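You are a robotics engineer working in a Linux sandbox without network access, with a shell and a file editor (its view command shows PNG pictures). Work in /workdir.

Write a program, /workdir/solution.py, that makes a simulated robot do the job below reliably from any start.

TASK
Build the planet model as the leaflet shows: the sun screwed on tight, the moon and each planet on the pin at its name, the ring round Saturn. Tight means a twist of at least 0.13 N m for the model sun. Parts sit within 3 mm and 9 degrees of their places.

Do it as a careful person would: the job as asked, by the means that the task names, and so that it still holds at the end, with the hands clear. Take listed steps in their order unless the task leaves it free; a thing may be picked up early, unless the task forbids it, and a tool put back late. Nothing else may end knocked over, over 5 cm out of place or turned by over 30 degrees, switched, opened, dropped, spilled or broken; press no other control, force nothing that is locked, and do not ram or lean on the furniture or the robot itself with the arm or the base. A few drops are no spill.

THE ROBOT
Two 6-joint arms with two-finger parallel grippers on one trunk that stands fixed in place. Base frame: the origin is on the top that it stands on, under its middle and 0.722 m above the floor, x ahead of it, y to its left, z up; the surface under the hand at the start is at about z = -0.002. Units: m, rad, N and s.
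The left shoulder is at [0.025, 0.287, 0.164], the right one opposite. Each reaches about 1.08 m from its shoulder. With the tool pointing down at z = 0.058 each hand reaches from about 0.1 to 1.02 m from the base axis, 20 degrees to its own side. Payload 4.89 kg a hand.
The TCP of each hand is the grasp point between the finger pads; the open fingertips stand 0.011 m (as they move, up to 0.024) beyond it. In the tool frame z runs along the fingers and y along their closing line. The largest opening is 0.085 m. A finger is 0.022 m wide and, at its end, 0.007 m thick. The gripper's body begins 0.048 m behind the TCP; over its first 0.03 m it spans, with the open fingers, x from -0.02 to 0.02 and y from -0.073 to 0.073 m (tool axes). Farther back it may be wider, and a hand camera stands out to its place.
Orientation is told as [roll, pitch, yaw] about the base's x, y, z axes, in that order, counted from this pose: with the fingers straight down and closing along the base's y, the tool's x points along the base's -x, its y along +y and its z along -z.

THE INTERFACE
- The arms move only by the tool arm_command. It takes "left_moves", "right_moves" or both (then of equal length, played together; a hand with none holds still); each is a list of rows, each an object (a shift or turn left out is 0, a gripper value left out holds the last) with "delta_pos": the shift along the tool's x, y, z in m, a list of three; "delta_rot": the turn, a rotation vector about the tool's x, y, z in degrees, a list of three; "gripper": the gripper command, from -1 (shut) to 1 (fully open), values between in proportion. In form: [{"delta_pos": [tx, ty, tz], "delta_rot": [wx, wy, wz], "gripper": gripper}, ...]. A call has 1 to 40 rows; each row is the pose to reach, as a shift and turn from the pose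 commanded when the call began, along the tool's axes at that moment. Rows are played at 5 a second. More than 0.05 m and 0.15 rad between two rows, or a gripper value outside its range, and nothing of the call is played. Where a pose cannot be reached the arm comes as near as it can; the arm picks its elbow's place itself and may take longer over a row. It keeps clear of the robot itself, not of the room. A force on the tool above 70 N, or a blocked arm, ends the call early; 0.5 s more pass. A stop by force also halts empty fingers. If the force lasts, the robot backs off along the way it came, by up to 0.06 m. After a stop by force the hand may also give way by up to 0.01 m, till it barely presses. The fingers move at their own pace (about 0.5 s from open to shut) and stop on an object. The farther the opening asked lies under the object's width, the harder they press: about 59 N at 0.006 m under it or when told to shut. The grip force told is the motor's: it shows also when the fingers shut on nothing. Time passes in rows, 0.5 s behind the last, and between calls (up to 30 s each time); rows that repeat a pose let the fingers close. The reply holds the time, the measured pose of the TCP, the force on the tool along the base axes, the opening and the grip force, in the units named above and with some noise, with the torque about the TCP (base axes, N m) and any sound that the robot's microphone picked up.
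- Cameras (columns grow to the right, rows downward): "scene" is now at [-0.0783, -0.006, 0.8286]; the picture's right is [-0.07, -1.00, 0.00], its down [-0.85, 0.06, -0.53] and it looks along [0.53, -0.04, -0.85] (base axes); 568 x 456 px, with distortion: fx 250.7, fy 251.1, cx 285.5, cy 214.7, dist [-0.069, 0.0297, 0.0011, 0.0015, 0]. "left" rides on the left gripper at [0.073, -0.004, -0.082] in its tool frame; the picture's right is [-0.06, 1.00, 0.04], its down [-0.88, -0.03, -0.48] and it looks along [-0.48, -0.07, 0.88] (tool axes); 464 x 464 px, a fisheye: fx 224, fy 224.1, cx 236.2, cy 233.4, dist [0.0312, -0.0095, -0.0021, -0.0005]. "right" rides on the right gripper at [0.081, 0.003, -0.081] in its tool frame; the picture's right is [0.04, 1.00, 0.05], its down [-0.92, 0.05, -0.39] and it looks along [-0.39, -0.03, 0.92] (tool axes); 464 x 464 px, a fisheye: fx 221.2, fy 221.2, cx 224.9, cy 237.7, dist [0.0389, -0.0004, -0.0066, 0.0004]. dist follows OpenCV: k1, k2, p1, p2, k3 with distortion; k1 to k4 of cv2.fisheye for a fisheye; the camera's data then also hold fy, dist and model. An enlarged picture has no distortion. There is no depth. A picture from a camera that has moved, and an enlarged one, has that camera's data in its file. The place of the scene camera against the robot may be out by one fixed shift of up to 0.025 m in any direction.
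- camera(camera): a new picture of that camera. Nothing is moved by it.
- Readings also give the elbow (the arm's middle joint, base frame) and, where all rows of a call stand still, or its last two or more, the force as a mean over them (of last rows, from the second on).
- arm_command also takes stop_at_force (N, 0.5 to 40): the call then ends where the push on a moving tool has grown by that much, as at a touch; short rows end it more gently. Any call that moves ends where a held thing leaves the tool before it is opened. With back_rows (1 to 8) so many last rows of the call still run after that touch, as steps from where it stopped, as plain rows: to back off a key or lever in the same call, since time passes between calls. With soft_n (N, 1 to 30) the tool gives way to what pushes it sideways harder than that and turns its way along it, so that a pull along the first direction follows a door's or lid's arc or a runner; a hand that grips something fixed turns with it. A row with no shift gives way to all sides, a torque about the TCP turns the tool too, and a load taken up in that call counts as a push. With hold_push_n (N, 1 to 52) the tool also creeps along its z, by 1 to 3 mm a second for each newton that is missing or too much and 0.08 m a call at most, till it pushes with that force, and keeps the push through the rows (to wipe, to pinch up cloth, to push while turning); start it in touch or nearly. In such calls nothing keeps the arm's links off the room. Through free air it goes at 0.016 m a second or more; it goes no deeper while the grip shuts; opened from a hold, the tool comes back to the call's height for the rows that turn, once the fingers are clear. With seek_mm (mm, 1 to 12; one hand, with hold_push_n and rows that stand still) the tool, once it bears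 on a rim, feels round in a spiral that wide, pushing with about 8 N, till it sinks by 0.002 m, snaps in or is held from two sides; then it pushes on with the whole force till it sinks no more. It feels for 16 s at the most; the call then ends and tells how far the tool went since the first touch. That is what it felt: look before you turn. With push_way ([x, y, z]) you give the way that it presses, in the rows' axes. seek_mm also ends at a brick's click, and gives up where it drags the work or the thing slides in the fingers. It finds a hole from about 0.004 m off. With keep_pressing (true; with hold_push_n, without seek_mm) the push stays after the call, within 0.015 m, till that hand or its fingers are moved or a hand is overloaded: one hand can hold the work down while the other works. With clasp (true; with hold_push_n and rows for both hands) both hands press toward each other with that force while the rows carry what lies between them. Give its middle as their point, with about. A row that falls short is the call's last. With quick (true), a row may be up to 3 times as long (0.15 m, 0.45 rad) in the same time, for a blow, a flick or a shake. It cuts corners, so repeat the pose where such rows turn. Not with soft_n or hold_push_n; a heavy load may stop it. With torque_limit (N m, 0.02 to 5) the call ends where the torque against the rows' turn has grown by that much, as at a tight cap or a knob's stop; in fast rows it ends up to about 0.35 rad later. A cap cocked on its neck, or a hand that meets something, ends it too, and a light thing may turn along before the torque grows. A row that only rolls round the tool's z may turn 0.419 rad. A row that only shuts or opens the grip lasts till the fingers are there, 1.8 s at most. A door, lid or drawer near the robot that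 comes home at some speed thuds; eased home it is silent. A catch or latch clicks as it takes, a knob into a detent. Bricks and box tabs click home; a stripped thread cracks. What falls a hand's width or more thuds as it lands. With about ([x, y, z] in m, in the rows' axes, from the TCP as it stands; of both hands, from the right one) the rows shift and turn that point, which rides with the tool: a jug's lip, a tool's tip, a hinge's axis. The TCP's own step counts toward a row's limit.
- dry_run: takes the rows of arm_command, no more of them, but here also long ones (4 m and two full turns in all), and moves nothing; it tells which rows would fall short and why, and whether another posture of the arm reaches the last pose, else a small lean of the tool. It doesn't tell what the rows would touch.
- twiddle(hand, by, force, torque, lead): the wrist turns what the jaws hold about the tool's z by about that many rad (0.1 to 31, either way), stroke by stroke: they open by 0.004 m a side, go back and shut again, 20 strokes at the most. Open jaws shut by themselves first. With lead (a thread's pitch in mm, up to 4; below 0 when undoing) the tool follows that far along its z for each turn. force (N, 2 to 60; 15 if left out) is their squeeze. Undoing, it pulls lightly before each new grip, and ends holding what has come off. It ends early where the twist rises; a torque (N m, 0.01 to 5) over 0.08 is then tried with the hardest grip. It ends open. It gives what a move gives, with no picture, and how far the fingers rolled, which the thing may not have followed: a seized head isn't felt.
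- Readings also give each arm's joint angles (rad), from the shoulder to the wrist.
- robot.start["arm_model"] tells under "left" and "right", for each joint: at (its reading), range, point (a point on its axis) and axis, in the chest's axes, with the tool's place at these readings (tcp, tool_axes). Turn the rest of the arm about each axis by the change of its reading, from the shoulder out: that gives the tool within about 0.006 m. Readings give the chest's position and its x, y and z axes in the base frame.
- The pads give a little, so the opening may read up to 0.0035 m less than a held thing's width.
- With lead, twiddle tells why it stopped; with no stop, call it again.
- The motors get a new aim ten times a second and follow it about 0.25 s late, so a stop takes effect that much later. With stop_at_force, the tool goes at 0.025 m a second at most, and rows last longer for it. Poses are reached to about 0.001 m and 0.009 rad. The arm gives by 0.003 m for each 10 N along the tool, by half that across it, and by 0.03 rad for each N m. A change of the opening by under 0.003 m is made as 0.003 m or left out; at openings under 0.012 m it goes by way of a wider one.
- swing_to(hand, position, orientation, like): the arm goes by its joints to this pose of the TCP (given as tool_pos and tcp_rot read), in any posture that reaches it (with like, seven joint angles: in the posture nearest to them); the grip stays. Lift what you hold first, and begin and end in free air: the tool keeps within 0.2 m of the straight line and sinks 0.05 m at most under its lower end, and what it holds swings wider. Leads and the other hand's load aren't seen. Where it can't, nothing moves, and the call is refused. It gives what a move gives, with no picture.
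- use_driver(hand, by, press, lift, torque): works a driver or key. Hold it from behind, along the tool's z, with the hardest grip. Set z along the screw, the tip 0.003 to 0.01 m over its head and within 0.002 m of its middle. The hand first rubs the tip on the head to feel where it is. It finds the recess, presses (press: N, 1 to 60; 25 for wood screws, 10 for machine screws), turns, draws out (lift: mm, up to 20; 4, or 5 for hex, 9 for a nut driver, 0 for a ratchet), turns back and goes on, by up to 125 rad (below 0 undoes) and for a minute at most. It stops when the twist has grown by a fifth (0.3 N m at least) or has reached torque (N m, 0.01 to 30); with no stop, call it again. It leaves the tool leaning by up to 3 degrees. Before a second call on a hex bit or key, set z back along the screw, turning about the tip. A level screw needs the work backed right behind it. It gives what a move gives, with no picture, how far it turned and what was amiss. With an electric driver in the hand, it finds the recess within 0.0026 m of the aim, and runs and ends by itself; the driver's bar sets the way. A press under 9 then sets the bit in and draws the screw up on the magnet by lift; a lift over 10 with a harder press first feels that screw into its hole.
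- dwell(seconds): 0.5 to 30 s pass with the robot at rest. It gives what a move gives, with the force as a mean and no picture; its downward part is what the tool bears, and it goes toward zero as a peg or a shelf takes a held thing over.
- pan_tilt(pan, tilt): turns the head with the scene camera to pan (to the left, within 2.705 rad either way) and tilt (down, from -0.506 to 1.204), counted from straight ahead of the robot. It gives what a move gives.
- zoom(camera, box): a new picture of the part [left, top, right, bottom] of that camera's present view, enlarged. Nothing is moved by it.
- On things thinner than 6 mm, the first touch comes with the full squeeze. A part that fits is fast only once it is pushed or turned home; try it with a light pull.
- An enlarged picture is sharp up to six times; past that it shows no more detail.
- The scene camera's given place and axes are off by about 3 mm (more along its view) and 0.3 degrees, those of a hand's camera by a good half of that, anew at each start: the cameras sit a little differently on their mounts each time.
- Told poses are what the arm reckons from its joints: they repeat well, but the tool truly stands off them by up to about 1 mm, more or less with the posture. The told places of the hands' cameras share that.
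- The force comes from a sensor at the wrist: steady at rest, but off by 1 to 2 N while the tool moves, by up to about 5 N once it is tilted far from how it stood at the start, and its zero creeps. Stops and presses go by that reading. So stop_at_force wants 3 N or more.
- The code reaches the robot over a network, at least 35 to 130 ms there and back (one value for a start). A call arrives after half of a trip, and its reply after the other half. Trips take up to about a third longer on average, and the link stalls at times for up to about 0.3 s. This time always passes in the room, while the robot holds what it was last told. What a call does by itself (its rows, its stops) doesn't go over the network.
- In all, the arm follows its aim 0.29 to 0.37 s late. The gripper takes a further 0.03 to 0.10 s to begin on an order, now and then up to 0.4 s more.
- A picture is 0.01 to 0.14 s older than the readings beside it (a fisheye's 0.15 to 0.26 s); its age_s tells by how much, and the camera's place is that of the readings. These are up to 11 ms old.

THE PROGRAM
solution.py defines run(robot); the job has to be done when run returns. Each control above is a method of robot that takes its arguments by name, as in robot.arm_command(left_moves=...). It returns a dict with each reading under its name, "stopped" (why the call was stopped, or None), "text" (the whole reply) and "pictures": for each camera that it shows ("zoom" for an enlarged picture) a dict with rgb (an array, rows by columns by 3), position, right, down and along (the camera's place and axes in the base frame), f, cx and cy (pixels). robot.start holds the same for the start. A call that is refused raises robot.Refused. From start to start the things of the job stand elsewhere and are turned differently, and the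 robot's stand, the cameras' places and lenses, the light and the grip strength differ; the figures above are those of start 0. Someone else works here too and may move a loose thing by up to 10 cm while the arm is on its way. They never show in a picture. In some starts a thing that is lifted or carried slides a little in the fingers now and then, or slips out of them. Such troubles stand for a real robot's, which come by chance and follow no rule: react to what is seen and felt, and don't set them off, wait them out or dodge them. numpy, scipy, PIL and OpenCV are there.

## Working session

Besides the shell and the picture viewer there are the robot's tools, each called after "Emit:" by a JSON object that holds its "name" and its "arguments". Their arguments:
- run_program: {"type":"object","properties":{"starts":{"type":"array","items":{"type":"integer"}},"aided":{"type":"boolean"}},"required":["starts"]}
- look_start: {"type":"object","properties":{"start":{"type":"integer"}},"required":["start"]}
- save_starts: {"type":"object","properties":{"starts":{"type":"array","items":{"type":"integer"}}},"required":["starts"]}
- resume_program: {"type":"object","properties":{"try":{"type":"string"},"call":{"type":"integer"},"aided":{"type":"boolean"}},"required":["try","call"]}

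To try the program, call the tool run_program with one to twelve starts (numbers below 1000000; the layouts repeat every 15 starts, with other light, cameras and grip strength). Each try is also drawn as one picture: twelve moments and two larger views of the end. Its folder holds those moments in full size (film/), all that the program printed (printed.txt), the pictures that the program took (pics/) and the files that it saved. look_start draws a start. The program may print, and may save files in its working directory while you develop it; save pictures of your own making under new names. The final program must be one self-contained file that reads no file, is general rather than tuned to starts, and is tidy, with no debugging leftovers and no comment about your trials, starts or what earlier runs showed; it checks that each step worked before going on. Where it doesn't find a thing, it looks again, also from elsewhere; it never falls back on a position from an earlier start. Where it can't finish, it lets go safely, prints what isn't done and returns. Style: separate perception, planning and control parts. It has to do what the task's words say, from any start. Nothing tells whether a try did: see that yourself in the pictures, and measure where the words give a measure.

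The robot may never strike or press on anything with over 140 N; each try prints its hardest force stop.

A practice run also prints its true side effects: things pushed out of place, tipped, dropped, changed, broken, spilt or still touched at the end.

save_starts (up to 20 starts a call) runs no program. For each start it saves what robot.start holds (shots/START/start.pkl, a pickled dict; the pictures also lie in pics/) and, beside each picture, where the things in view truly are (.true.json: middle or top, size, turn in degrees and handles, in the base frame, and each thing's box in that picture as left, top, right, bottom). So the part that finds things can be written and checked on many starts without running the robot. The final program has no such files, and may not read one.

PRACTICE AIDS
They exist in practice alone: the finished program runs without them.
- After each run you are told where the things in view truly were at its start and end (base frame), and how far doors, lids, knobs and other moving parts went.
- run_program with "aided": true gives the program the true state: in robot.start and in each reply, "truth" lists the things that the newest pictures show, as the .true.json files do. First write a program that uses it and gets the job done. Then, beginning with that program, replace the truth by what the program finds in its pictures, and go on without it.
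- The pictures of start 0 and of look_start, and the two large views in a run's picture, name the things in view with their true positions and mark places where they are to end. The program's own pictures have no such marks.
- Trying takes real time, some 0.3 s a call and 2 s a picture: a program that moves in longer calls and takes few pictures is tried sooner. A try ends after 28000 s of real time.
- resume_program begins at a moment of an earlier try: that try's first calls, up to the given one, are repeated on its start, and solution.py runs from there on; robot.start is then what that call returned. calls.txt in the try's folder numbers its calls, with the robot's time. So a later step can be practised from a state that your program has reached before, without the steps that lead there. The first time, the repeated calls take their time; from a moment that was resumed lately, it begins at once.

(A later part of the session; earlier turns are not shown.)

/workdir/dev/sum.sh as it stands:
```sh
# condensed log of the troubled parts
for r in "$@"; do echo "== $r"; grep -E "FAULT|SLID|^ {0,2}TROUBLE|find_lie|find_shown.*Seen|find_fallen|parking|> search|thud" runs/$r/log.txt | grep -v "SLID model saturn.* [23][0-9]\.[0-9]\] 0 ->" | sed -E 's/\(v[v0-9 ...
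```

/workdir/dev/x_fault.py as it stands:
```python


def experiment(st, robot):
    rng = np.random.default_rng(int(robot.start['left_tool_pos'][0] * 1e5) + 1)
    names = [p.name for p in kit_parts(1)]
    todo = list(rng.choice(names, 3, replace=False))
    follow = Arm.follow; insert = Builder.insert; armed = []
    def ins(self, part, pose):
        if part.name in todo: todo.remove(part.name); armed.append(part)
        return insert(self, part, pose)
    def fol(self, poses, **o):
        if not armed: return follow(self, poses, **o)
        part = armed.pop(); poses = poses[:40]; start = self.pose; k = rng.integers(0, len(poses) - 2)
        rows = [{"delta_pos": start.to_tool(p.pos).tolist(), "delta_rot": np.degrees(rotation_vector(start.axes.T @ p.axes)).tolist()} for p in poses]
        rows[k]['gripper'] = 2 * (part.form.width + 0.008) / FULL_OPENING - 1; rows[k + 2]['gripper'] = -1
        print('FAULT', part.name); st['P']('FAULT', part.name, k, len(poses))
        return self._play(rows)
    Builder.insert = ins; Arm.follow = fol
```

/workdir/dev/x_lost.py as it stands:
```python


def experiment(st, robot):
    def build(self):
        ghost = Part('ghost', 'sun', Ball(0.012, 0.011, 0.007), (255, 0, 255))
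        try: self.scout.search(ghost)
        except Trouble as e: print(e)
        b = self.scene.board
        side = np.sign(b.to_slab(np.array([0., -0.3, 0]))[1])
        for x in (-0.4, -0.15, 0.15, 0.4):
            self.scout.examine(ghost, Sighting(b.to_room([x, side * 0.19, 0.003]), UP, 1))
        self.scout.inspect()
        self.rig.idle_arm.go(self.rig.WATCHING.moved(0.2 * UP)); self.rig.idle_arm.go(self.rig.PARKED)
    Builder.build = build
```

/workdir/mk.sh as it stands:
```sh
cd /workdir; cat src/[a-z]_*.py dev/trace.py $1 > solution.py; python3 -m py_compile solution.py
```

Emit:
{"name": "run_program", "arguments": {"starts": [75,77,78,80], "aided": true}}

```text
start 75: the program crashed; ended at 81 s after 46 calls; force stops 0; side effects: none; picture: runs/032_start75/film.png
truly, at the start (base frame, m): model mercury middle [0.608, -0.243, 0.021], turned 45.0 degrees; model venus middle [0.351, 0.07, 0.024], turned -82.0 degrees; model earth middle [0.593, -0.322, 0.025], turned 155.0 degrees; model moon middle [0.235, 0.115, 0.019], turned 24.0 degrees; model mars middle [0.676, -0.327, 0.022], turned -71.0 degrees; long rod middle [0.511, -0.341, 0.049], turned 27.0 degrees; model jupiter middle [0.315, 0.114, 0.034], turned 70.0 degrees; long rod middle [0.207, 0.031, 0.049], turned -94.0 degrees; model saturn middle [0.641, -0.283, 0.03], turned 129.0 degrees; planet ring middle [0.288, 0.049, 0.016], turned -65.0 degrees; short rod middle [0.541, -0.377, 0.036], turned 153.0 degrees; model uranus middle [0.56, -0.282, 0.027], turned -149.0 degrees; short rod middle [0.237, -0.006, 0.036], turned 173.0 degrees; model neptune middle [0.277, 0.161, 0.026], turned -135.0 degrees; model sun middle [0.636, -0.386, 0.03], turned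 -135.0 degrees; planet model base middle [0.418, -0.137, 0.028], turned 129.0 degrees
truly, at the end (base frame, m): model mercury middle [0.608, -0.243, 0.021], turned 45.0 degrees; model venus middle [0.351, 0.07, 0.024], turned -82.0 degrees; model earth middle [0.593, -0.322, 0.025], turned 155.0 degrees; model moon middle [0.235, 0.115, 0.019], turned 24.0 degrees; model mars middle [0.676, -0.327, 0.022], turned -71.0 degrees; long rod middle [0.511, -0.341, 0.049], turned 27.0 degrees; model jupiter middle [0.315, 0.114, 0.034], turned 70.0 degrees; long rod middle [0.207, 0.031, 0.049], turned -94.0 degrees; model saturn middle [0.641, -0.283, 0.03], turned 129.0 degrees; planet ring middle [0.288, 0.049, 0.016], turned -65.0 degrees; short rod middle [0.541, -0.377, 0.036], turned 153.0 degrees; model uranus middle [0.56, -0.282, 0.027], turned -149.0 degrees; short rod middle [0.237, -0.006, 0.036], turned 173.0 degrees; model neptune middle [0.277, 0.161, 0.026], turned -135.0 degrees; model sun middle [0.636, -0.386, 0.03], turned -135.0 degrees; planet model base middle [0.418, -0.137, 0.028], turned 129.0 degrees
Traceback (most recent call last):
  File "solution.py", line 2026, in run
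    try: _run(spy)
         ~~~~^^^^^
  File "solution.py", line 1944, in run
    Builder(rig, scout).build()
    ~~~~~~~~~~~~~~~~~~~~~~~~~^^
  File "solution.py", line 2035, in build
    try: self.scout.search(ghost)
         ~~~~~~~~~~~~~~~~~^^^^^^^
  File "solution.py", line 2012, in g
    try: r = f(*a, **k)
             ~^^^^^^^^^
  File "solution.py", line 1652, in search
    replace(part, centre=scene.seat(part) + 3 * MM * UP, axis=UP)]
                         ~~~~~~~~~~^^^^^^
  File "solution.py", line 1178, in seat
    return part.form.resting(self.footing(part), UP)
                             ~~~~~~~~~~~~^^^^^^
  File "solution.py", line 1174, in footing
    return bottom + sum(other.form.foot + other.form.shelf for other in self.under(part)) * UP
                                                                        ~~~~~~~~~~^^^^^^
  File "solution.py", line 1169, in under
    return [other for other in self.parts[:self.parts.index(part)] if other.site == part.site]
                                           ~~~~~~~~~~~~~~~~^^^^^^
ValueError: Part(name='ghost', site='sun', form=Ball(radius=0.012, foot=0.011, rack=0.007), colour=(255, 0, 255), centre=None, axis=array([0., 0., 1.]), doubtful=False, tumbled=False, mounted=False) is not in list

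start 77: the program crashed; ended at 80 s after 46 calls; force stops 0; side effects: none; picture: runs/032_start77/film.png
truly, at the start (base frame, m): model mercury middle [0.301, 0.116, 0.019], turned -8.0 degrees; model venus middle [0.67, -0.346, 0.023], turned -161.0 degrees; model earth middle [0.422, 0.067, 0.024], turned -95.0 degrees; model moon middle [0.686, -0.264, 0.018], turned 165.0 degrees; model mars middle [0.757, -0.352, 0.021], turned 60.0 degrees; long rod middle [0.584, -0.364, 0.049], turned -36.0 degrees; model jupiter middle [0.385, 0.114, 0.033], turned 96.0 degrees; long rod middle [0.301, -0.01, 0.049], turned -88.0 degrees; model saturn middle [0.72, -0.306, 0.029], turned 129.0 degrees; planet ring middle [0.358, 0.047, 0.014], turned 136.0 degrees; short rod middle [0.27, 0.028, 0.035], turned 141.0 degrees; model uranus middle [0.636, -0.304, 0.026], turned 44.0 degrees; short rod middle [0.615, -0.403, 0.035], turned -167.0 degrees; model neptune middle [0.345, 0.164, 0.025], turned -91.0 degrees; model sun middle [0.664, -0.427, 0.029], turned 74.0 degrees; leaflet middle [0.272, -0.337, 0.128], turned 138.0 degrees
truly, at the end (base frame, m): model mercury middle [0.301, 0.116, 0.019], turned -8.0 degrees; model venus middle [0.67, -0.346, 0.023], turned -161.0 degrees; model earth middle [0.422, 0.067, 0.024], turned -95.0 degrees; model moon middle [0.686, -0.264, 0.018], turned 165.0 degrees; model mars middle [0.757, -0.352, 0.021], turned 60.0 degrees; long rod middle [0.584, -0.364, 0.049], turned -36.0 degrees; model jupiter middle [0.385, 0.114, 0.033], turned 96.0 degrees; long rod middle [0.301, -0.01, 0.049], turned -88.0 degrees; model saturn middle [0.72, -0.306, 0.029], turned 129.0 degrees; planet ring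 middle [0.358, 0.047, 0.014], turned 136.0 degrees; short rod middle [0.27, 0.028, 0.035], turned 141.0 degrees; model uranus middle [0.636, -0.304, 0.026], turned 44.0 degrees; short rod middle [0.615, -0.403, 0.035], turned -167.0 degrees; model neptune middle [0.345, 0.164, 0.025], turned -91.0 degrees; model sun middle [0.664, -0.427, 0.029], turned 74.0 degrees; planet model base middle [0.489, -0.15, 0.027], turned 129.0 degrees
Traceback (most recent call last):
  File "solution.py", line 2026, in run
    try: _run(spy)
         ~~~~^^^^^
  File "solution.py", line 1944, in run
    Builder(rig, scout).build()
    ~~~~~~~~~~~~~~~~~~~~~~~~~^^
  File "solution.py", line 2035, in build
    try: self.scout.search(ghost)
         ~~~~~~~~~~~~~~~~~^^^^^^^
  File "solution.py", line 2012, in g
    try: r = f(*a, **k)
             ~^^^^^^^^^
  File "solution.py", line 1652, in search
    replace(part, centre=scene.seat(part) + 3 * MM * UP, axis=UP)]
                         ~~~~~~~~~~^^^^^^
  File "solution.py", line 1178, in seat
    return part.form.resting(self.footing(part), UP)
                             ~~~~~~~~~~~~^^^^^^
  File "solution.py", line 1174, in footing
    return bottom + sum(other.form.foot + other.form.shelf for other in self.under(part)) * UP
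                                                                        ~~~~~~~~~~^^^^^^
  File "solution.py", line 1169, in under
    return [other for other in self.parts[:self.parts.index(part)] if other.site == part.site]
                                           ~~~~~~~~~~~~~~~~^^^^^^
ValueError: Part(name='ghost', site='sun', form=Ball(radius=0.012, foot=0.011, rack=0.007), colour=(255, 0, 255), centre=None, axis=array([0., 0., 1.]), doubtful=False, tumbled=False, mounted=False) is not in list

start 78: the program crashed; ended at 85 s after 46 calls; force stops 0; side effects: none; picture: runs/032_start78/film.png
truly, at the start (base frame, m): model mercury middle [0.207, 0.142, 0.019], turned -22.0 degrees; model venus middle [0.642, -0.237, 0.022], turned -49.0 degrees; model earth middle [0.331, 0.117, 0.023], turned -101.0 degrees; model moon middle [0.643, -0.155, 0.017], turned 5.0 degrees; model mars middle [0.726, -0.227, 0.02], turned -52.0 degrees; long rod middle [0.192, 0.053, 0.047], turned -133.0 degrees; model jupiter middle [0.683, -0.19, 0.032], turned -129.0 degrees; long rod middle [0.229, 0.021, 0.047], turned -131.0 degrees; model saturn middle [0.288, 0.155, 0.028], turned 60.0 degrees; planet ring middle [0.273, 0.086, 0.013], turned 135.0 degrees; short rod middle [0.562, -0.269, 0.034], turned 163.0 degrees; model uranus middle [0.241, 0.196, 0.024], turned -172.0 degrees; short rod middle [0.599, -0.301, 0.034], turned -85.0 degrees; model neptune middle [0.602, -0.202, 0.024], turned -119.0 degrees; model sun middle [0.682, -0.316, 0.028], turned -111.0 degrees; leaflet middle [0.18, -0.216, 0.128], turned 137.0 degrees
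truly, at the end (base frame, m): model mercury middle [0.207, 0.142, 0.019], turned -22.0 degrees; model venus middle [0.642, -0.237, 0.022], turned -49.0 degrees; model earth middle [0.331, 0.117, 0.023], turned -101.0 degrees; model moon middle [0.643, -0.155, 0.017], turned 5.0 degrees; model mars middle [0.726, -0.227, 0.02], turned -52.0 degrees; long rod middle [0.192, 0.053, 0.047], turned -133.0 degrees; model jupiter middle [0.683, -0.19, 0.032], turned -129.0 degrees; long rod middle [0.229, 0.021, 0.047], turned -131.0 degrees; model saturn middle [0.288, 0.155, 0.028], turned 60.0 degrees; planet ring middle [0.273, 0.086, 0.013], turned 135.0 degrees; short rod middle [0.562, -0.269, 0.034], turned 163.0 degrees; model uranus middle [0.241, 0.196, 0.024], turned -172.0 degrees; short rod middle [0.599, -0.301, 0.034], turned -85.0 degrees; model neptune middle [0.602, -0.202, 0.024], turned -119.0 degrees; model sun middle [0.682, -0.316, 0.028], turned -111.0 degrees; planet model base middle [0.433, -0.081, 0.026], turned 139.0 degrees
Traceback (most recent call last):
  File "solution.py", line 2026, in run
    try: _run(spy)
         ~~~~^^^^^
  File "solution.py", line 1944, in run
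    Builder(rig, scout).build()
    ~~~~~~~~~~~~~~~~~~~~~~~~~^^
  File "solution.py", line 2035, in build
    try: self.scout.search(ghost)
         ~~~~~~~~~~~~~~~~~^^^^^^^
  File "solution.py", line 2012, in g
    try: r = f(*a, **k)
             ~^^^^^^^^^
  File "solution.py", line 1652, in search
    replace(part, centre=scene.seat(part) + 3 * MM * UP, axis=UP)]
                         ~~~~~~~~~~^^^^^^
  File "solution.py", line 1178, in seat
    return part.form.resting(self.footing(part), UP)
                             ~~~~~~~~~~~~^^^^^^
  File "solution.py", line 1174, in footing
    return bottom + sum(other.form.foot + other.form.shelf for other in self.under(part)) * UP
                                                                        ~~~~~~~~~~^^^^^^
  File "solution.py", line 1169, in under
    return [other for other in self.parts[:self.parts.index(part)] if other.site == part.site]
                                           ~~~~~~~~~~~~~~~~^^^^^^
ValueError: Part(name='ghost', site='sun', form=Ball(radius=0.012, foot=0.011, rack=0.007), colour=(255, 0, 255), centre=None, axis=array([0., 0., 1.]), doubtful=False, tumbled=False, mounted=False) is not in list

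start 80: the program crashed; ended at 81 s after 46 calls; force stops 0; side effects: none; picture: runs/032_start80/film.png
truly, at the start (base frame, m): model mercury middle [0.311, 0.083, 0.015], turned 146.0 degrees; model venus middle [0.423, 0.032, 0.018], turned -72.0 degrees; model earth middle [0.638, -0.37, 0.019], turned 6.0 degrees; model moon middle [0.657, -0.293, 0.013], turned -56.0 degrees; model mars middle [0.719, -0.38, 0.016], turned 3.0 degrees; long rod middle [0.555, -0.383, 0.042], turned -107.0 degrees; model jupiter middle [0.39, 0.077, 0.027], turned 53.0 degrees; long rod middle [0.278, 0.002, 0.042], turned 28.0 degrees; model saturn middle [0.687, -0.334, 0.023], turned 126.0 degrees; planet ring middle [0.36, 0.015, 0.01], turned 149.0 degrees; short rod middle [0.305, -0.036, 0.03], turned -72.0 degrees; model uranus middle [0.608, -0.328, 0.02], turned -170.0 degrees; short rod middle [0.583, -0.421, 0.03], turned -92.0 degrees; model neptune middle [0.355, 0.126, 0.02], turned -155.0 degrees; model sun middle [0.642, -0.424, 0.024], turned -13.0 degrees; leaflet middle [0.225, -0.318, 0.124], turned 118.0 degrees
truly, at the end (base frame, m): model mercury middle [0.311, 0.083, 0.015], turned 146.0 degrees; model venus middle [0.423, 0.032, 0.018], turned -72.0 degrees; model earth middle [0.638, -0.37, 0.019], turned 6.0 degrees; model moon middle [0.657, -0.293, 0.013], turned -56.0 degrees; model mars middle [0.719, -0.38, 0.016], turned 3.0 degrees; long rod middle [0.555, -0.383, 0.042], turned -107.0 degrees; model jupiter middle [0.39, 0.077, 0.027], turned 53.0 degrees; long rod middle [0.278, 0.002, 0.042], turned 28.0 degrees; model saturn middle [0.687, -0.334, 0.023], turned 126.0 degrees; planet ring middle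 [0.36, 0.015, 0.01], turned 149.0 degrees; short rod middle [0.305, -0.036, 0.03], turned -72.0 degrees; model uranus middle [0.608, -0.328, 0.02], turned -170.0 degrees; short rod middle [0.583, -0.421, 0.03], turned -92.0 degrees; model neptune middle [0.355, 0.126, 0.02], turned -155.0 degrees; model sun middle [0.642, -0.424, 0.024], turned -13.0 degrees; planet model base middle [0.476, -0.177, 0.022], turned 126.0 degrees
Traceback (most recent call last):
  File "solution.py", line 2026, in run
    try: _run(spy)
         ~~~~^^^^^
  File "solution.py", line 1944, in run
    Builder(rig, scout).build()
    ~~~~~~~~~~~~~~~~~~~~~~~~~^^
  File "solution.py", line 2035, in build
    try: self.scout.search(ghost)
         ~~~~~~~~~~~~~~~~~^^^^^^^
  File "solution.py", line 2012, in g
    try: r = f(*a, **k)
             ~^^^^^^^^^
  File "solution.py", line 1652, in search
    replace(part, centre=scene.seat(part) + 3 * MM * UP, axis=UP)]
                         ~~~~~~~~~~^^^^^^
  File "solution.py", line 1178, in seat
    return part.form.resting(self.footing(part), UP)
                             ~~~~~~~~~~~~^^^^^^
  File "solution.py", line 1174, in footing
    return bottom + sum(other.form.foot + other.form.shelf for other in self.under(part)) * UP
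                                                                        ~~~~~~~~~~^^^^^^
  File "solution.py", line 1169, in under
    return [other for other in self.parts[:self.parts.index(part)] if other.site == part.site]
                                           ~~~~~~~~~~~~~~~~^^^^^^
ValueError: Part(name='ghost', site='sun', form=Ball(radius=0.012, foot=0.011, rack=0.007), colour=(255, 0, 255), centre=None, axis=array([0., 0., 1.]), doubtful=False, tumbled=False, mounted=False) is not in list
```

```bash
cd /workdir; sed -i "s/ghost = Part('ghost', 'sun', Ball(0.012, 0.011, 0.007), (255, 0, 255))/ghost = self.scene.parts[2]; ghost.colour = (255, 0, 255)/" dev/x_lost.py; sh mk.sh dev/x_lost.py
```

```text
(no output)
```

Emit:
{"name": "run_program", "arguments": {"starts": [75,77,80], "aided": true}}

```text
start 75: the program ran to its end; ended at 510 s after 221 calls; force stops 0; side effects: none; picture: runs/033_start75/film.png
truly, at the start (base frame, m): model mercury middle [0.608, -0.243, 0.021], turned 45.0 degrees; model venus middle [0.351, 0.07, 0.024], turned -82.0 degrees; model earth middle [0.593, -0.322, 0.025], turned 155.0 degrees; model moon middle [0.235, 0.115, 0.019], turned 24.0 degrees; model mars middle [0.676, -0.327, 0.022], turned -71.0 degrees; long rod middle [0.511, -0.341, 0.049], turned 27.0 degrees; model jupiter middle [0.315, 0.114, 0.034], turned 70.0 degrees; long rod middle [0.207, 0.031, 0.049], turned -94.0 degrees; model saturn middle [0.641, -0.283, 0.03], turned 129.0 degrees; planet ring middle [0.288, 0.049, 0.016], turned -65.0 degrees; short rod middle [0.541, -0.377, 0.036], turned 153.0 degrees; model uranus middle [0.56, -0.282, 0.027], turned -149.0 degrees; short rod middle [0.237, -0.006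, 0.036], turned 173.0 degrees; model neptune middle [0.277, 0.161, 0.026], turned -135.0 degrees; model sun middle [0.636, -0.386, 0.03], turned -135.0 degrees; planet model base middle [0.418, -0.137, 0.028], turned 129.0 degrees
truly, at the end (base frame, m): model mercury middle [0.608, -0.243, 0.021], turned 45.0 degrees; model venus middle [0.351, 0.07, 0.024], turned -82.0 degrees; model earth middle [0.593, -0.322, 0.025], turned 155.0 degrees; model moon middle [0.235, 0.115, 0.019], turned 24.0 degrees; model mars middle [0.676, -0.327, 0.022], turned -71.0 degrees; long rod middle [0.511, -0.341, 0.049], turned 27.0 degrees; model jupiter middle [0.315, 0.114, 0.034], turned 70.0 degrees; long rod middle [0.207, 0.031, 0.049], turned -94.0 degrees; model saturn middle [0.641, -0.283, 0.03], turned 129.0 degrees; planet ring middle [0.288, 0.049, 0.016], turned -65.0 degrees; short rod middle [0.541, -0.377, 0.036], turned 153.0 degrees; model uranus middle [0.56, -0.282, 0.027], turned -149.0 degrees; short rod middle [0.237, -0.006, 0.036], turned 173.0 degrees; model neptune middle [0.277, 0.161, 0.026], turned -135.0 degrees; model sun middle [0.636, -0.386, 0.03], turned -135.0 degrees; planet model base middle [0.418, -0.137, 0.028], turned 129.0 degrees
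Venus is nowhere to be seen
Not mounted: sun, Mercury, Venus, Earth, moon, Mars, the rod of Jupiter, the rod of Saturn, the rod of Uranus, the rod of Neptune, Jupiter, Saturn, Uranus, Neptune, the ring.

start 77: the program ran to its end; ended at 559 s after 245 calls; force stops 0; side effects: none; picture: runs/033_start77/film.png
truly, at the start (base frame, m): model mercury middle [0.301, 0.116, 0.019], turned -8.0 degrees; model venus middle [0.67, -0.346, 0.023], turned -161.0 degrees; model earth middle [0.422, 0.067, 0.024], turned -95.0 degrees; model moon middle [0.686, -0.264, 0.018], turned 165.0 degrees; model mars middle [0.757, -0.352, 0.021], turned 60.0 degrees; long rod middle [0.584, -0.364, 0.049], turned -36.0 degrees; model jupiter middle [0.385, 0.114, 0.033], turned 96.0 degrees; long rod middle [0.301, -0.01, 0.049], turned -88.0 degrees; model saturn middle [0.72, -0.306, 0.029], turned 129.0 degrees; planet ring middle [0.358, 0.047, 0.014], turned 136.0 degrees; short rod middle [0.27, 0.028, 0.035], turned 141.0 degrees; model uranus middle [0.636, -0.304, 0.026], turned 44.0 degrees; short rod middle [0.615, -0.403, 0.035], turned -167.0 degrees; model neptune middle [0.345, 0.164, 0.025], turned -91.0 degrees; model sun middle [0.664, -0.427, 0.029], turned 74.0 degrees; leaflet middle [0.272, -0.337, 0.128], turned 138.0 degrees
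truly, at the end (base frame, m): model mercury middle [0.301, 0.116, 0.019], turned -8.0 degrees; model venus middle [0.67, -0.346, 0.023], turned -161.0 degrees; model earth middle [0.422, 0.067, 0.024], turned -95.0 degrees; model moon middle [0.686, -0.264, 0.018], turned 165.0 degrees; model mars middle [0.757, -0.352, 0.021], turned 60.0 degrees; long rod middle [0.584, -0.364, 0.049], turned -36.0 degrees; model jupiter middle [0.385, 0.114, 0.033], turned 96.0 degrees; long rod middle [0.301, -0.01, 0.049], turned -88.0 degrees; model saturn middle [0.72, -0.306, 0.029], turned 129.0 degrees; planet ring middle [0.358, 0.047, 0.014], turned 136.0 degrees; short rod middle [0.27, 0.028, 0.035], turned 141.0 degrees; model uranus middle [0.636, -0.304, 0.026], turned 44.0 degrees; short rod middle [0.615, -0.403, 0.035], turned -167.0 degrees; model neptune middle [0.345, 0.164, 0.025], turned -91.0 degrees; model sun middle [0.664, -0.427, 0.029], turned 74.0 degrees; planet model base middle [0.489, -0.15, 0.027], turned 129.0 degrees
Venus is nowhere to be seen
Not mounted: sun, Mercury, Venus, Earth, moon, Mars, the rod of Jupiter, the rod of Saturn, the rod of Uranus, the rod of Neptune, Jupiter, Saturn, Uranus, Neptune, the ring.

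start 80: the program ran to its end; ended at 545 s after 235 calls; force stops 0; side effects: none; picture: runs/033_start80/film.png
truly, at the start (base frame, m): model mercury middle [0.311, 0.083, 0.015], turned 146.0 degrees; model venus middle [0.423, 0.032, 0.018], turned -72.0 degrees; model earth middle [0.638, -0.37, 0.019], turned 6.0 degrees; model moon middle [0.657, -0.293, 0.013], turned -56.0 degrees; model mars middle [0.719, -0.38, 0.016], turned 3.0 degrees; long rod middle [0.555, -0.383, 0.042], turned -107.0 degrees; model jupiter middle [0.39, 0.077, 0.027], turned 53.0 degrees; long rod middle [0.278, 0.002, 0.042], turned 28.0 degrees; model saturn middle [0.687, -0.334, 0.023], turned 126.0 degrees; planet ring middle [0.36, 0.015, 0.01], turned 149.0 degrees; short rod middle [0.305, -0.036, 0.03], turned -72.0 degrees; model uranus middle [0.608, -0.328, 0.02], turned -170.0 degrees; short rod middle [0.583, -0.421, 0.03], turned -92.0 degrees; model neptune middle [0.355, 0.126, 0.02], turned -155.0 degrees; model sun middle [0.642, -0.424, 0.024], turned -13.0 degrees; leaflet middle [0.225, -0.318, 0.124], turned 118.0 degrees
truly, at the end (base frame, m): model mercury middle [0.311, 0.083, 0.015], turned 146.0 degrees; model venus middle [0.423, 0.032, 0.018], turned -72.0 degrees; model earth middle [0.638, -0.37, 0.019], turned 6.0 degrees; model moon middle [0.657, -0.293, 0.013], turned -56.0 degrees; model mars middle [0.719, -0.38, 0.016], turned 3.0 degrees; long rod middle [0.555, -0.383, 0.042], turned -107.0 degrees; model jupiter middle [0.39, 0.077, 0.027], turned 53.0 degrees; long rod middle [0.278, 0.002, 0.042], turned 28.0 degrees; model saturn middle [0.687, -0.334, 0.023], turned 126.0 degrees; planet ring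 middle [0.36, 0.015, 0.01], turned 149.0 degrees; short rod middle [0.305, -0.036, 0.03], turned -72.0 degrees; model uranus middle [0.608, -0.328, 0.02], turned -170.0 degrees; short rod middle [0.583, -0.421, 0.03], turned -92.0 degrees; model neptune middle [0.355, 0.126, 0.02], turned -155.0 degrees; model sun middle [0.642, -0.424, 0.024], turned -13.0 degrees; planet model base middle [0.476, -0.177, 0.022], turned 126.0 degrees
Venus is nowhere to be seen
Not mounted: sun, Mercury, Venus, Earth, moon, Mars, the rod of Jupiter, the rod of Saturn, the rod of Uranus, the rod of Neptune, Jupiter, Saturn, Uranus, Neptune, the ring.
```

```bash
cd /workdir; grep -n "out of reach\|TRUTH leaflet\|stopped" runs/033_start*/log.txt | sed -E 's/F \[.*T -?[0-9.]+//; s/left hand out of reach, approached as far as the arm can//' | cut -c1-200 | head -20; grep -h "^#5 " runs/033_start*/log.txt; tail -n2 runs/033_start80/log.txt; sh mk.sh dev/x_fault.py
```

```text
runs/033_start75/log.txt:226:  #206 476.7 arm_c 19 [16.8, 73.9, 229.1]  : row 4 (row 4: the arm would meet the robot's body; short by 0.001 m and 0.052 rad)
runs/033_start75/log.txt:227:  #207 477.9 arm_c 37 [16.8, 73.9, 229.1]  : row 2 (row 2: the arm would meet the robot's body; short by 0.002 m and 0.105 rad)
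#5 5.9 arm_c 16 [320.2, -110.2, 820.8] F [2.7, 2.8, -0.3] w 85.3 T -0.07
#5 6.2 arm_c 16 [320.6, -109.3, 819.8] F [1.3, 0.9, -1.8] w 85.3 T 0.05
#5 6.4 arm_c 16 [320.3, -109.3, 820.3] F [-2.3, -0.4, -3.4] w 85.3 T -0.08
#234 543.3 arm_c 6 [360.4, -60.5, 599.0] F [-2.5, 0.3, -2.1] w 85.3 T -0.16
#235 545.2 arm_c 6 [320.9, -109.6, 820.8] F [-3.1, -0.3, -3.7] w 85.3 T -0.16
```

Emit:
{"name": "run_program", "arguments": {"starts": [75,77,83,86], "aided": true}}

```text
start 75: the program ran to its end; ended at 1778 s after 840 calls; force stops 0; side effects: none; picture: runs/034_start75/film.png
truly, at the start (base frame, m): model mercury middle [0.608, -0.243, 0.021], turned 45.0 degrees; model venus middle [0.351, 0.07, 0.024], turned -82.0 degrees; model earth middle [0.593, -0.322, 0.025], turned 155.0 degrees; model moon middle [0.235, 0.115, 0.019], turned 24.0 degrees; model mars middle [0.676, -0.327, 0.022], turned -71.0 degrees; long rod middle [0.511, -0.341, 0.049], turned 27.0 degrees; model jupiter middle [0.315, 0.114, 0.034], turned 70.0 degrees; long rod middle [0.207, 0.031, 0.049], turned -94.0 degrees; model saturn middle [0.641, -0.283, 0.03], turned 129.0 degrees; planet ring middle [0.288, 0.049, 0.016], turned -65.0 degrees; short rod middle [0.541, -0.377, 0.036], turned 153.0 degrees; model uranus middle [0.56, -0.282, 0.027], turned -149.0 degrees; short rod middle [0.237, -0.006, 0.036], turned 173.0 degrees; model neptune middle [0.277, 0.161, 0.026], turned -135.0 degrees; model sun middle [0.636, -0.386, 0.03], turned -135.0 degrees; planet model base middle [0.418, -0.137, 0.028], turned 129.0 degrees
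truly, at the end (base frame, m): model mercury middle [0.496, -0.169, 0.05], turned 0.0 degrees; model venus middle [0.415, -0.208, 0.053], turned -81.0 degrees; model earth middle [0.453, -0.138, 0.054], turned 155.0 degrees; model moon middle [0.464, -0.094, 0.048], turned 78.0 degrees; model mars middle [0.384, -0.165, 0.052], turned 61.0 degrees; long rod middle [0.423, -0.085, 0.05], turned 51.0 degrees; model jupiter middle [0.423, -0.085, 0.102], turned 70.0 degrees; long rod middle [0.343, -0.114, 0.05], turned -94.0 degrees; model saturn middle [0.343, -0.114, 0.098], turned 122.0 degrees; planet ring middle [0.343, -0.114, 0.098], turned -66.0 degrees; short rod middle [0.314, -0.056, 0.038], turned 159.0 degrees; model uranus middle [0.386, -0.033, 0.07], turned -164.0 degrees; short rod middle [0.387, -0.032, 0.038], turned 174.0 degrees; model neptune middle [0.314, -0.056, 0.069], turned -135.0 degrees; model sun middle [0.492, -0.23, 0.066], turned -57.0 degrees; planet model base middle [0.42, -0.141, 0.028], turned 129.0 degrees
FAULT Mars
Trouble: Mars is not between the fingers.
FAULT the rod of Neptune
Trouble: the rod of Neptune is not between the fingers.
FAULT the ring
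Trouble: the ring is not between the fingers.
The planet model is built.

start 77: the program ran to its end; ended at 1514 s after 796 calls; force stops 0; side effects: none; picture: runs/034_start77/film.png
truly, at the start (base frame, m): model mercury middle [0.301, 0.116, 0.019], turned -8.0 degrees; model venus middle [0.67, -0.346, 0.023], turned -161.0 degrees; model earth middle [0.422, 0.067, 0.024], turned -95.0 degrees; model moon middle [0.686, -0.264, 0.018], turned 165.0 degrees; model mars middle [0.757, -0.352, 0.021], turned 60.0 degrees; long rod middle [0.584, -0.364, 0.049], turned -36.0 degrees; model jupiter middle [0.385, 0.114, 0.033], turned 96.0 degrees; long rod middle [0.301, -0.01, 0.049], turned -88.0 degrees; model saturn middle [0.72, -0.306, 0.029], turned 129.0 degrees; planet ring middle [0.358, 0.047, 0.014], turned 136.0 degrees; short rod middle [0.27, 0.028, 0.035], turned 141.0 degrees; model uranus middle [0.636, -0.304, 0.026], turned 44.0 degrees; short rod middle [0.615, -0.403, 0.035], turned -167.0 degrees; model neptune middle [0.345, 0.164, 0.025], turned -91.0 degrees; model sun middle [0.664, -0.427, 0.029], turned 74.0 degrees; leaflet middle [0.272, -0.337, 0.128], turned 138.0 degrees
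truly, at the end (base frame, m): model mercury middle [0.569, -0.19, 0.05], turned -106.0 degrees; model venus middle [0.483, -0.231, 0.053], turned -161.0 degrees; model earth middle [0.524, -0.158, 0.054], turned -142.0 degrees; model moon middle [0.535, -0.112, 0.048], turned 158.0 degrees; model mars middle [0.451, -0.186, 0.052], turned 59.0 degrees; long rod middle [0.491, -0.102, 0.051], turned -56.0 degrees; model jupiter middle [0.491, -0.102, 0.105], turned 95.0 degrees; long rod middle [0.408, -0.132, 0.05], turned -95.0 degrees; model saturn middle [0.408, -0.131, 0.101], turned 113.0 degrees; planet ring middle [0.408, -0.132, 0.1], turned 134.0 degrees; short rod middle [0.377, -0.071, 0.037], turned 145.0 degrees; model uranus middle [0.453, -0.047, 0.071], turned 44.0 degrees; short rod middle [0.454, -0.047, 0.037], turned -167.0 degrees; model neptune middle [0.378, -0.071, 0.07], turned -92.0 degrees; model sun middle [0.563, -0.254, 0.067], turned 105.0 degrees; planet model base middle [0.488, -0.161, 0.027], turned 129.0 degrees
FAULT Mercury
Trouble: Mercury is not between the fingers.
Trouble: Mercury is not between the fingers.
Trouble: Mercury is not where it was.
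FAULT Jupiter
Trouble: Jupiter is not between the fingers.
FAULT Saturn
Trouble: Saturn is not between the fingers.
The planet model is built.

start 83: the program ran to its end; ended at 1394 s after 673 calls; force stops 0; side effects: none; picture: runs/034_start83/film.png
truly, at the start (base frame, m): model mercury middle [0.244, 0.147, 0.016], turned 134.0 degrees; model venus middle [0.598, -0.245, 0.019], turned -139.0 degrees; model earth middle [0.634, -0.285, 0.02], turned 59.0 degrees; model moon middle [0.645, -0.203, 0.015], turned 142.0 degrees; model mars middle [0.719, -0.286, 0.018], turned 39.0 degrees; long rod middle [0.55, -0.308, 0.045], turned -76.0 degrees; model jupiter middle [0.326, 0.149, 0.03], turned 132.0 degrees; long rod middle [0.219, 0.059, 0.045], turned 100.0 degrees; model saturn middle [0.68, -0.243, 0.026], turned 132.0 degrees; planet ring middle [0.303, 0.082, 0.011], turned 122.0 degrees; short rod middle [0.251, 0.023, 0.032], turned -131.0 degrees; model uranus middle [0.284, 0.196, 0.022], turned 168.0 degrees; short rod middle [0.582, -0.344, 0.032], turned -51.0 degrees; model neptune middle [0.365, 0.106, 0.022], turned 162.0 degrees; model sun middle [0.639, -0.349, 0.026], turned -168.0 degrees; leaflet middle [0.265, -0.338, 0.125], turned 135.0 degrees
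truly, at the end (base frame, m): model mercury middle [0.526, -0.128, 0.046], turned -152.0 degrees; model venus middle [0.445, -0.173, 0.049], turned -116.0 degrees; model earth middle [0.48, -0.099, 0.05], turned -16.0 degrees; model moon middle [0.488, -0.054, 0.045], turned 97.0 degrees; model mars middle [0.411, -0.131, 0.048], turned 39.0 degrees; long rod middle [0.446, -0.046, 0.047], turned -76.0 degrees; model jupiter middle [0.446, -0.047, 0.1], turned 132.0 degrees; long rod middle [0.365, -0.081, 0.047], turned 90.0 degrees; model saturn middle [0.365, -0.081, 0.096], turned 133.0 degrees; planet ring middle [0.365, -0.08, 0.096], turned 99.0 degrees; short rod middle [0.405, 0.005, 0.034], turned -131.0 degrees; model uranus middle [0.405, 0.006, 0.067], turned 168.0 degrees; short rod middle [0.332, -0.022, 0.034], turned -52.0 degrees; model neptune middle [0.333, -0.023, 0.066], turned 132.0 degrees; model sun middle [0.525, -0.192, 0.063], turned -110.0 degrees; planet model base middle [0.445, -0.104, 0.024], turned 132.0 degrees
FAULT sun
Trouble: sun is not between the fingers.
FAULT the rod of Saturn
Trouble: the rod of Saturn is not between the fingers.
Trouble: the rod of Saturn does not go onto its place.
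FAULT the ring
Trouble: the ring is not between the fingers.
The planet model is built.

start 86: the program ran to its end; ended at 2017 s after 1022 calls; force stops 0; side effects: none; picture: runs/034_start86/film.png
truly, at the start (base frame, m): model mercury middle [0.256, 0.133, 0.017], turned -8.0 degrees; model venus middle [0.712, -0.282, 0.02], turned -67.0 degrees; model earth middle [0.373, 0.095, 0.021], turned -13.0 degrees; model moon middle [0.641, -0.202, 0.015], turned -179.0 degrees; model mars middle [0.63, -0.281, 0.018], turned -129.0 degrees; long rod middle [0.55, -0.303, 0.044], turned 35.0 degrees; model jupiter middle [0.675, -0.24, 0.03], turned -86.0 degrees; long rod middle [0.232, 0.049, 0.044], turned -39.0 degrees; model saturn middle [0.335, 0.136, 0.026], turned -115.0 degrees; planet ring middle [0.314, 0.071, 0.012], turned -32.0 degrees; short rod middle [0.581, -0.338, 0.032], turned 118.0 degrees; model uranus middle [0.295, 0.181, 0.023], turned 110.0 degrees; short rod middle [0.263, 0.015, 0.032], turned 133.0 degrees; model neptune middle [0.596, -0.243, 0.022], turned 45.0 degrees; model sun middle [0.64, -0.349, 0.026], turned -17.0 degrees; leaflet middle [0.225, -0.286, 0.127], turned 119.0 degrees
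truly, at the end (base frame, m): model mercury middle [0.527, -0.129, 0.046], turned 180.0 degrees; model venus middle [0.449, -0.172, 0.049], turned -74.0 degrees; model earth middle [0.483, -0.102, 0.05], turned -65.0 degrees; model moon middle [0.491, -0.058, 0.044], turned -172.0 degrees; model mars middle [0.416, -0.132, 0.047], turned -76.0 degrees; long rod middle [0.45, -0.052, 0.046], turned 58.0 degrees; model jupiter middle [0.45, -0.052, 0.097], turned -86.0 degrees; long rod middle [0.373, -0.084, 0.046], turned -39.0 degrees; model saturn middle [0.373, -0.084, 0.093], turned -114.0 degrees; planet ring middle [0.373, -0.084, 0.093], turned -69.0 degrees; short rod middle [0.341, -0.029, 0.034], turned 119.0 degrees; model uranus middle [0.411, -0.001, 0.065], turned 104.0 degrees; short rod middle [0.411, -0.001, 0.034], turned 134.0 degrees; model neptune middle [0.341, -0.028, 0.065], turned 134.0 degrees; model sun middle [0.526, -0.19, 0.062], turned 164.0 degrees; planet model base middle [0.45, -0.107, 0.024], turned 132.0 degrees
FAULT moon
Trouble: moon is not between the fingers.
FAULT Mars
Trouble: Mars is not between the fingers.
FAULT Neptune
Trouble: Neptune is not between the fingers.
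Trouble: Neptune is not where it was.
Trouble: Neptune is not where it was.
Trouble: Mercury does not go onto its place.
The planet model is built.
```

```bash
cd /workdir; grep -n "FAULT\|^ \{0,2\}TROUBLE\|> advance\|TRUTH model mercury\|TRUTH model neptune\|TRUTH planet model" runs/034_start86/log.txt | cut -c1-140 | tail -50
```

```text
976:> advance Neptune
1065:     TRUTH model mercury [0.529, -0.131, 0.049] tilt 24 yaw -38.0 [0.037, 0.062]
1073:         TRUTH model neptune [0.521, -0.352, 0.016] tilt 57 yaw -142.0 [-0.007, 0.04]
1075:         TRUTH model neptune [0.423, -0.411, 0.008] tilt 87 yaw 94.0 [-0.008, 0.024]
1076:> advance Neptune
1086:  TROUBLE Neptune is not where it was
1111:> advance Neptune
1154:       TRUTH model neptune [0.467, 0.031, 0.431] tilt 89 yaw -145.0 [0.411, 0.45]
1159:       TRUTH model neptune [0.468, 0.031, 0.43] tilt 51 yaw -151.0 [0.408, 0.453]
1164:       TRUTH model neptune [0.468, 0.031, 0.431] tilt 87 yaw -136.0 [0.411, 0.451]
1169:       TRUTH model neptune [0.468, 0.031, 0.429] tilt 124 yaw -129.0 [0.406, 0.452]
1179:         TRUTH model neptune [0.446, -0.36, 0.008] tilt 157 yaw 0.0 [-0.012, 0.027]
1181:         TRUTH model neptune [0.413, -0.379, 0.007] tilt 0 yaw -123.0 [-0.006, 0.02]
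1182:> advance Neptune
1192:  TROUBLE Neptune is not where it was
1217:> advance Neptune
1261:       TRUTH model neptune [0.468, 0.031, 0.43] tilt 46 yaw -163.0 [0.409, 0.452]
1268:       TRUTH model neptune [0.468, 0.031, 0.431] tilt 46 yaw 17.0 [0.41, 0.453]
1272:       TRUTH model neptune [0.467, 0.031, 0.431] tilt 46 yaw 91.0 [0.408, 0.454]
1280:         TRUTH model neptune [0.341, -0.03, 0.114] tilt 1 yaw 134.0 [0.1, 0.127]
1287:       TRUTH model mercury [0.529, -0.131, 0.049] tilt 23 yaw -37.0 [0.037, 0.061]
1295:       TRUTH model neptune [0.341, -0.029, 0.065] tilt 0 yaw 134.0 [0.052, 0.078]
1305:> advance the ring
1330:     TRUTH model mercury [0.529, -0.131, 0.049] tilt 22 yaw -35.0 [0.038, 0.061]
1368:> advance Mercury
1408:       TRUTH planet model base [0.45, -0.108, 0.024] tilt 0 yaw 132.0 [0.002, 0.046]
1420:       TRUTH model mercury [0.468, 0.031, 0.431] tilt 63 yaw 63.0 [0.42, 0.442]
1425:       TRUTH model mercury [0.469, 0.031, 0.431] tilt 43 yaw 129.0 [0.417, 0.445]
1430:       TRUTH model mercury [0.468, 0.031, 0.43] tilt 35 yaw -128.0 [0.417, 0.444]
1435:       TRUTH model mercury [0.468, 0.031, 0.431] tilt 58 yaw -79.0 [0.42, 0.443]
1443:         TRUTH model mercury [0.526, -0.131, 0.095] tilt 3 yaw -31.0 [0.086, 0.103]
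1450:       TRUTH planet model base [0.449, -0.108, 0.024] tilt 0 yaw 132.0 [0.002, 0.046]
1453:       TRUTH planet model base [0.45, -0.108, 0.024] tilt 0 yaw 132.0 [0.002, 0.046]
1468:       TRUTH planet model base [0.449, -0.107, 0.024] tilt 0 yaw 132.0 [0.002, 0.046]
1481:       TRUTH model neptune [0.34, -0.028, 0.065] tilt 0 yaw 134.0 [0.052, 0.078]
1483:       TRUTH planet model base [0.449, -0.106, 0.024] tilt 0 yaw 132.0 [0.002, 0.046]
1489:       TRUTH planet model base [0.449, -0.107, 0.024] tilt 0 yaw 132.0 [0.002, 0.046]
1507:       TRUTH planet model base [0.449, -0.106, 0.024] tilt 0 yaw 132.0 [0.002, 0.046]
1545:  TROUBLE Mercury does not go onto its place
1556:         TRUTH model mercury [0.54, -0.022, 0.01] tilt 0 yaw -33.0 [0.002, 0.018]
1576:> advance Mercury
1620:       TRUTH model mercury [0.468, 0.031, 0.431] tilt 45 yaw -94.0 [0.417, 0.445]
1624:       TRUTH model mercury [0.468, 0.031, 0.431] tilt 46 yaw -48.0 [0.419, 0.443]
1628:       TRUTH model mercury [0.468, 0.031, 0.43] tilt 46 yaw 86.0 [0.416, 0.444]
1632:       TRUTH model mercury [0.468, 0.032, 0.431] tilt 46 yaw 132.0 [0.419, 0.443]
1640:         TRUTH model mercury [0.525, -0.128, 0.096] tilt 9 yaw 179.0 [0.086, 0.105]
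1648:       TRUTH model neptune [0.341, -0.028, 0.065] tilt 0 yaw 134.0 [0.052, 0.078]
1649:       TRUTH planet model base [0.45, -0.106, 0.024] tilt 0 yaw 132.0 [0.002, 0.046]
1657:     TRUTH planet model base [0.45, -0.107, 0.024] tilt 0 yaw 132.0 [0.002, 0.046]
1660:       TRUTH model mercury [0.527, -0.129, 0.046] tilt 0 yaw 180.0 [0.038, 0.054]
```

```bash
cd /workdir; sh dev/sum.sh 034_start83 034_start77 | cut -c1-140; grep -c "out of reach" runs/034*/log.txt
```

```text
== 034_start83
FAULT sun 4 15
TROUBLE sun is not between the fingers
> search sun
= find_fallen  sun .. -> Seen([640.7, -322.9, 25.8],[0.0, 0.0, 1.0],0.75) (0.4s)
= find_lie  sun -> Seen([640.7, -322.6, 26.5],[0.0, 0.0, 1.0],0.98) (0.3s)
SLID model sun [-0.8, 0.3, 10.7] 43 -> [0.1, 0.2, 10.7] 5
SLID model sun [0.1, 0.2, 10.7] 5 -> [-0.2, 0.5, 10.6] 16
= find_shown v26 sun -> Seen([464.0, 29.7, 420.1],[-0.021, 0.263, 0.965],0.92) (0.2s)
SLID model sun [-0.2, 0.5, 10.6] 16 -> [0.3, -0.0, 11.2] 25
= find_shown v27 sun -> Seen([462.7, 29.2, 419.9],[0.398, -0.141, 0.907],0.94) (0.2s)
SLID model sun [0.3, -0.0, 11.2] 25 -> [-0.2, 0.8, 10.7] 82
= find_shown v28 sun -> Seen([463.6, 31.0, 420.0],[0.881, 0.454, 0.137],0.91) (0.2s)
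SLID model sun [-0.2, 0.8, 10.7] 82 -> [-0.1, 0.4, 10.7] 79
= find_shown v29 sun -> Seen([463.4, 30.2, 420.7],[0.457, 0.867, 0.197],0.87) (0.2s)
SLID model sun [-0.1, 0.4, 10.7] 79 -> [-0.5, 0.3, 11.4] 0
FAULT the rod of Saturn 13 16
TROUBLE the rod of Saturn is not between the fingers
> search the rod of Saturn
= find_fallen  the rod of Saturn .. -> Seen([357.0, 2.5, 26.5],[0.179, 0.984, -0.001],0.91) (17.6s)
= find_lie  the rod of Saturn -> Seen([357.1, 2.3, 26.5],[0.179, 0.984, -0.0],0.89) (4.8s)
SLID long rod [6.7, -0.4, 38.9] 90 -> [5.9, -0.3, 39.3] 1
SLID long rod [5.9, -0.3, 39.3] 1 -> [6.0, -0.8, 39.4] 9
SLID long rod [6.0, -0.8, 39.4] 9 -> [5.4, -0.2, 39.1] 11
TROUBLE the rod of Saturn does not go onto its place
= parking  the rod of Saturn,[-5.8, -0.0, 21.7],[-0.708, -0.001, -0.706]) Pose([364.4, -99.4, 128.0],1.52,45) ([533.6, -3.3, 1.1]) -> Pose([
> search the rod of Saturn
= find_fallen  the rod of Saturn .. -> Seen([533.9, -8.3, 6.4],[-0.272, 0.962, -0.012],0.79) (19.1s)
= find_lie  the rod of Saturn -> Seen([548.4, -59.4, 7.0],[0.27, -0.963, 0.0],0.90) (5.2s)
SLID long rod [-14.4, 0.1, 13.2] 90 -> [-14.2, 0.4, 13.4] 1
FAULT the ring 7 16
#605 heard: thud
TROUBLE the ring is not between the fingers
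> search the ring
= find_fallen  the ring .. -> Seen([307.2, 70.4, 11.4],[0.116, -0.283, 0.952],0.98) (6.4s)
= find_lie  the ring -> Seen([306.8, 70.3, 11.0],[0.105, -0.269, 0.957],0.98) (1.7s)
SLID planet ring [0.7, -0.1, 13.1] 18 -> [0.1, 0.2, 13.4] 1
== 034_start77
FAULT Mercury 9 25
#143 heard: thud
TROUBLE Mercury is not between the fingers
> search Mercury
= find_fallen  Mercury .. -> None (0.3s)
= find_fallen  Mercury .. -> None (0.3s)
= find_fallen  Mercury .. -> None (0.3s)
= find_fallen  Mercury .. -> None (0.3s)
= find_fallen  Mercury .. -> None (0.3s)
= find_lie  Mercury -> Seen([347.4, 44.3, 24.6],[-0.002, 0.001, -1.0],0.94) (0.6s)
= parking  Mercury,[-7.4, -0.0, 20.5],[-0.81, 0.003, 0.587]) Pose([349.1, 57.3, 60.8],1.37,54) .. -> Pose([490.0, -103.7, 51.4],1.37,16) (0.
SLID model mercury [-7.3, 0.2, 22.0] 176 -> [-7.4, 0.2, 22.2] 110
SLID model mercury [-8.2, -0.3, 22.5] 121 -> [-9.2, 0.4, 22.1] 22
SLID model mercury [-9.2, 0.4, 22.1] 22 -> [-8.2, 0.3, 21.5] 32
SLID model mercury [-8.2, 0.3, 21.5] 32 -> [-7.9, -0.2, 21.8] 108
= find_shown v46 Mercury -> Seen([463.1, 23.7, 416.8],[0.923, 0.196, -0.331],0.90) (0.2s)
= find_shown v47 Mercury -> Seen([462.8, 23.5, 416.5],[0.378, 0.872, -0.31],0.95) (0.2s)
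= parking  Mercury,[-7.1, 0.0, 20.2],[-0.919, -0.021, -0.393]) Pose([473.8, 28.9, 440.9],1.20,46) .. -> Pose([487.8, -103.0, 50.9],1.20,17) 
SLID model mercury [-7.9, -0.2, 21.8] 108 -> [-8.4, 0.2, 21.0] 50
TROUBLE Mercury is not between the fingers
> search Mercury
= find_fallen  Mercury .. -> Seen([490.7, -101.9, 31.5],[0.0, 0.0, 1.0],0.70) (0.3s)
= find_lie  Mercury -> Seen([490.7, -101.8, 30.4],[0.0, 0.0, 1.0],0.88) (0.2s)
SLID model mercury [0.3, -0.3, 19.9] 40 -> [0.8, -0.0, 20.7] 48
= find_shown v66 Mercury -> Seen([458.6, 20.2, 417.0],[0.709, -0.201, 0.676],0.84) (0.2s)
SLID model mercury [0.8, -0.0, 20.7] 48 -> [0.2, 0.6, 20.6] 76
= find_shown v67 Mercury -> Seen([463.2, 24.0, 417.7],[0.953, 0.153, 0.262],0.81) (0.1s)
SLID model mercury [0.2, 0.6, 20.6] 76 -> [1.0, -0.4, 20.5] 66
= find_shown v68 Mercury -> Seen([461.4, 21.3, 418.1],[0.122, 0.917, 0.381],0.86) (0.1s)
SLID model mercury [1.0, -0.4, 20.5] 66 -> [1.6, 0.4, 20.9] 33
= find_shown v69 Mercury -> Seen([458.7, 19.3, 417.0],[-0.122, 0.541, 0.832],0.88) (0.1s)
SLID model mercury [1.6, 0.4, 20.9] 33 -> [0.8, 0.7, 20.5] 1
TROUBLE Mercury is not where it was
> search Mercury
= find_fallen  Mercury .. -> None (0.4s)
= find_lie  Mercury -> Seen([568.1, -188.8, 50.0],[0.0, 0.0, 1.0],0.97) (0.3s)
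SLID model moon [0.3, 0.7, 15.0] 2 -> [0.3, 0.3, 14.1] 9
SLID model moon [0.3, 0.3, 14.1] 9 -> [1.4, -0.2, 5.2] 0
SLID model mars [-0.0, -0.9, 15.0] 0 -> [-0.8, -0.1, 11.9] 0
SLID long rod [-4.2, 0.0, 37.3] 0 -> [-4.5, 0.6, 32.2] 0
SLID long rod [0.3, 0.4, 37.1] 0 -> [0.9, -0.5, 32.5] 1
SLID short rod [-0.0, -0.3, 24.2] 0 -> [0.9, 0.1, 19.8] 0
FAULT Jupiter 6 18
#573 heard: thud
TROUBLE Jupiter is not between the fingers
> search Jupiter
= find_fallen  Jupiter .. -> None (0.4s)
= find_fallen  Jupiter .. -> Seen([388.4, 84.1, 27.4],[0.0, 0.0, 1.0],0.79) (0.4s)
= find_lie  Jupiter -> Seen([388.4, 84.4, 26.7],[0.0, 0.0, 1.0],0.87) (0.6s)
SLID model jupiter [1.0, 0.2, 11.5] 35 -> [0.1, 0.3, 12.9] 48
SLID model jupiter [0.1, 0.3, 12.9] 48 -> [0.1, 0.4, 12.7] 45
= find_shown v142 Jupiter -> Seen([469.2, 28.1, 418.1],[0.707, 0.129, 0.695],0.83) (0.2s)
SLID model jupiter [0.1, 0.4, 12.7] 45 -> [0.3, 0.1, 11.9] 63
= find_shown v143 Jupiter -> Seen([466.2, 26.4, 417.9],[0.827, 0.336, 0.451],0.91) (0.2s)
SLID model jupiter [0.3, 0.1, 11.9] 63 -> [0.8, -0.1, 11.7] 54
= find_shown v144 Jupiter -> Seen([463.9, 23.9, 418.4],[0.316, 0.746, 0.586],0.93) (0.2s)
SLID model jupiter [0.8, -0.1, 11.7] 54 -> [0.5, -0.3, 12.3] 33
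= find_shown v145 Jupiter -> Seen([467.7, 26.2, 418.5],[0.21, 0.517, 0.83],0.81) (0.2s)
SLID model jupiter [0.5, -0.3, 12.3] 33 -> [0.9, -0.2, 11.6] 0
FAULT Saturn 18 25
#663 heard: thud
TROUBLE Saturn is not between the fingers
> search Saturn
= find_fallen  Saturn .. -> Seen([507.6, -188.3, 43.2],[0.0, 0.0, 1.0],0.67) (0.3s)
= find_lie  Saturn -> Seen([508.4, -189.0, 41.9],[0.0, 0.0, 1.0],0.81) (6.7s)
SLID planet ring [-0.5, 0.3, 14.7] 1 -> [0.1, -0.2, 2.4] 1
runs/034_start75/log.txt:4
runs/034_start77/log.txt:0
runs/034_start83/log.txt:0
runs/034_start86/log.txt:0
```

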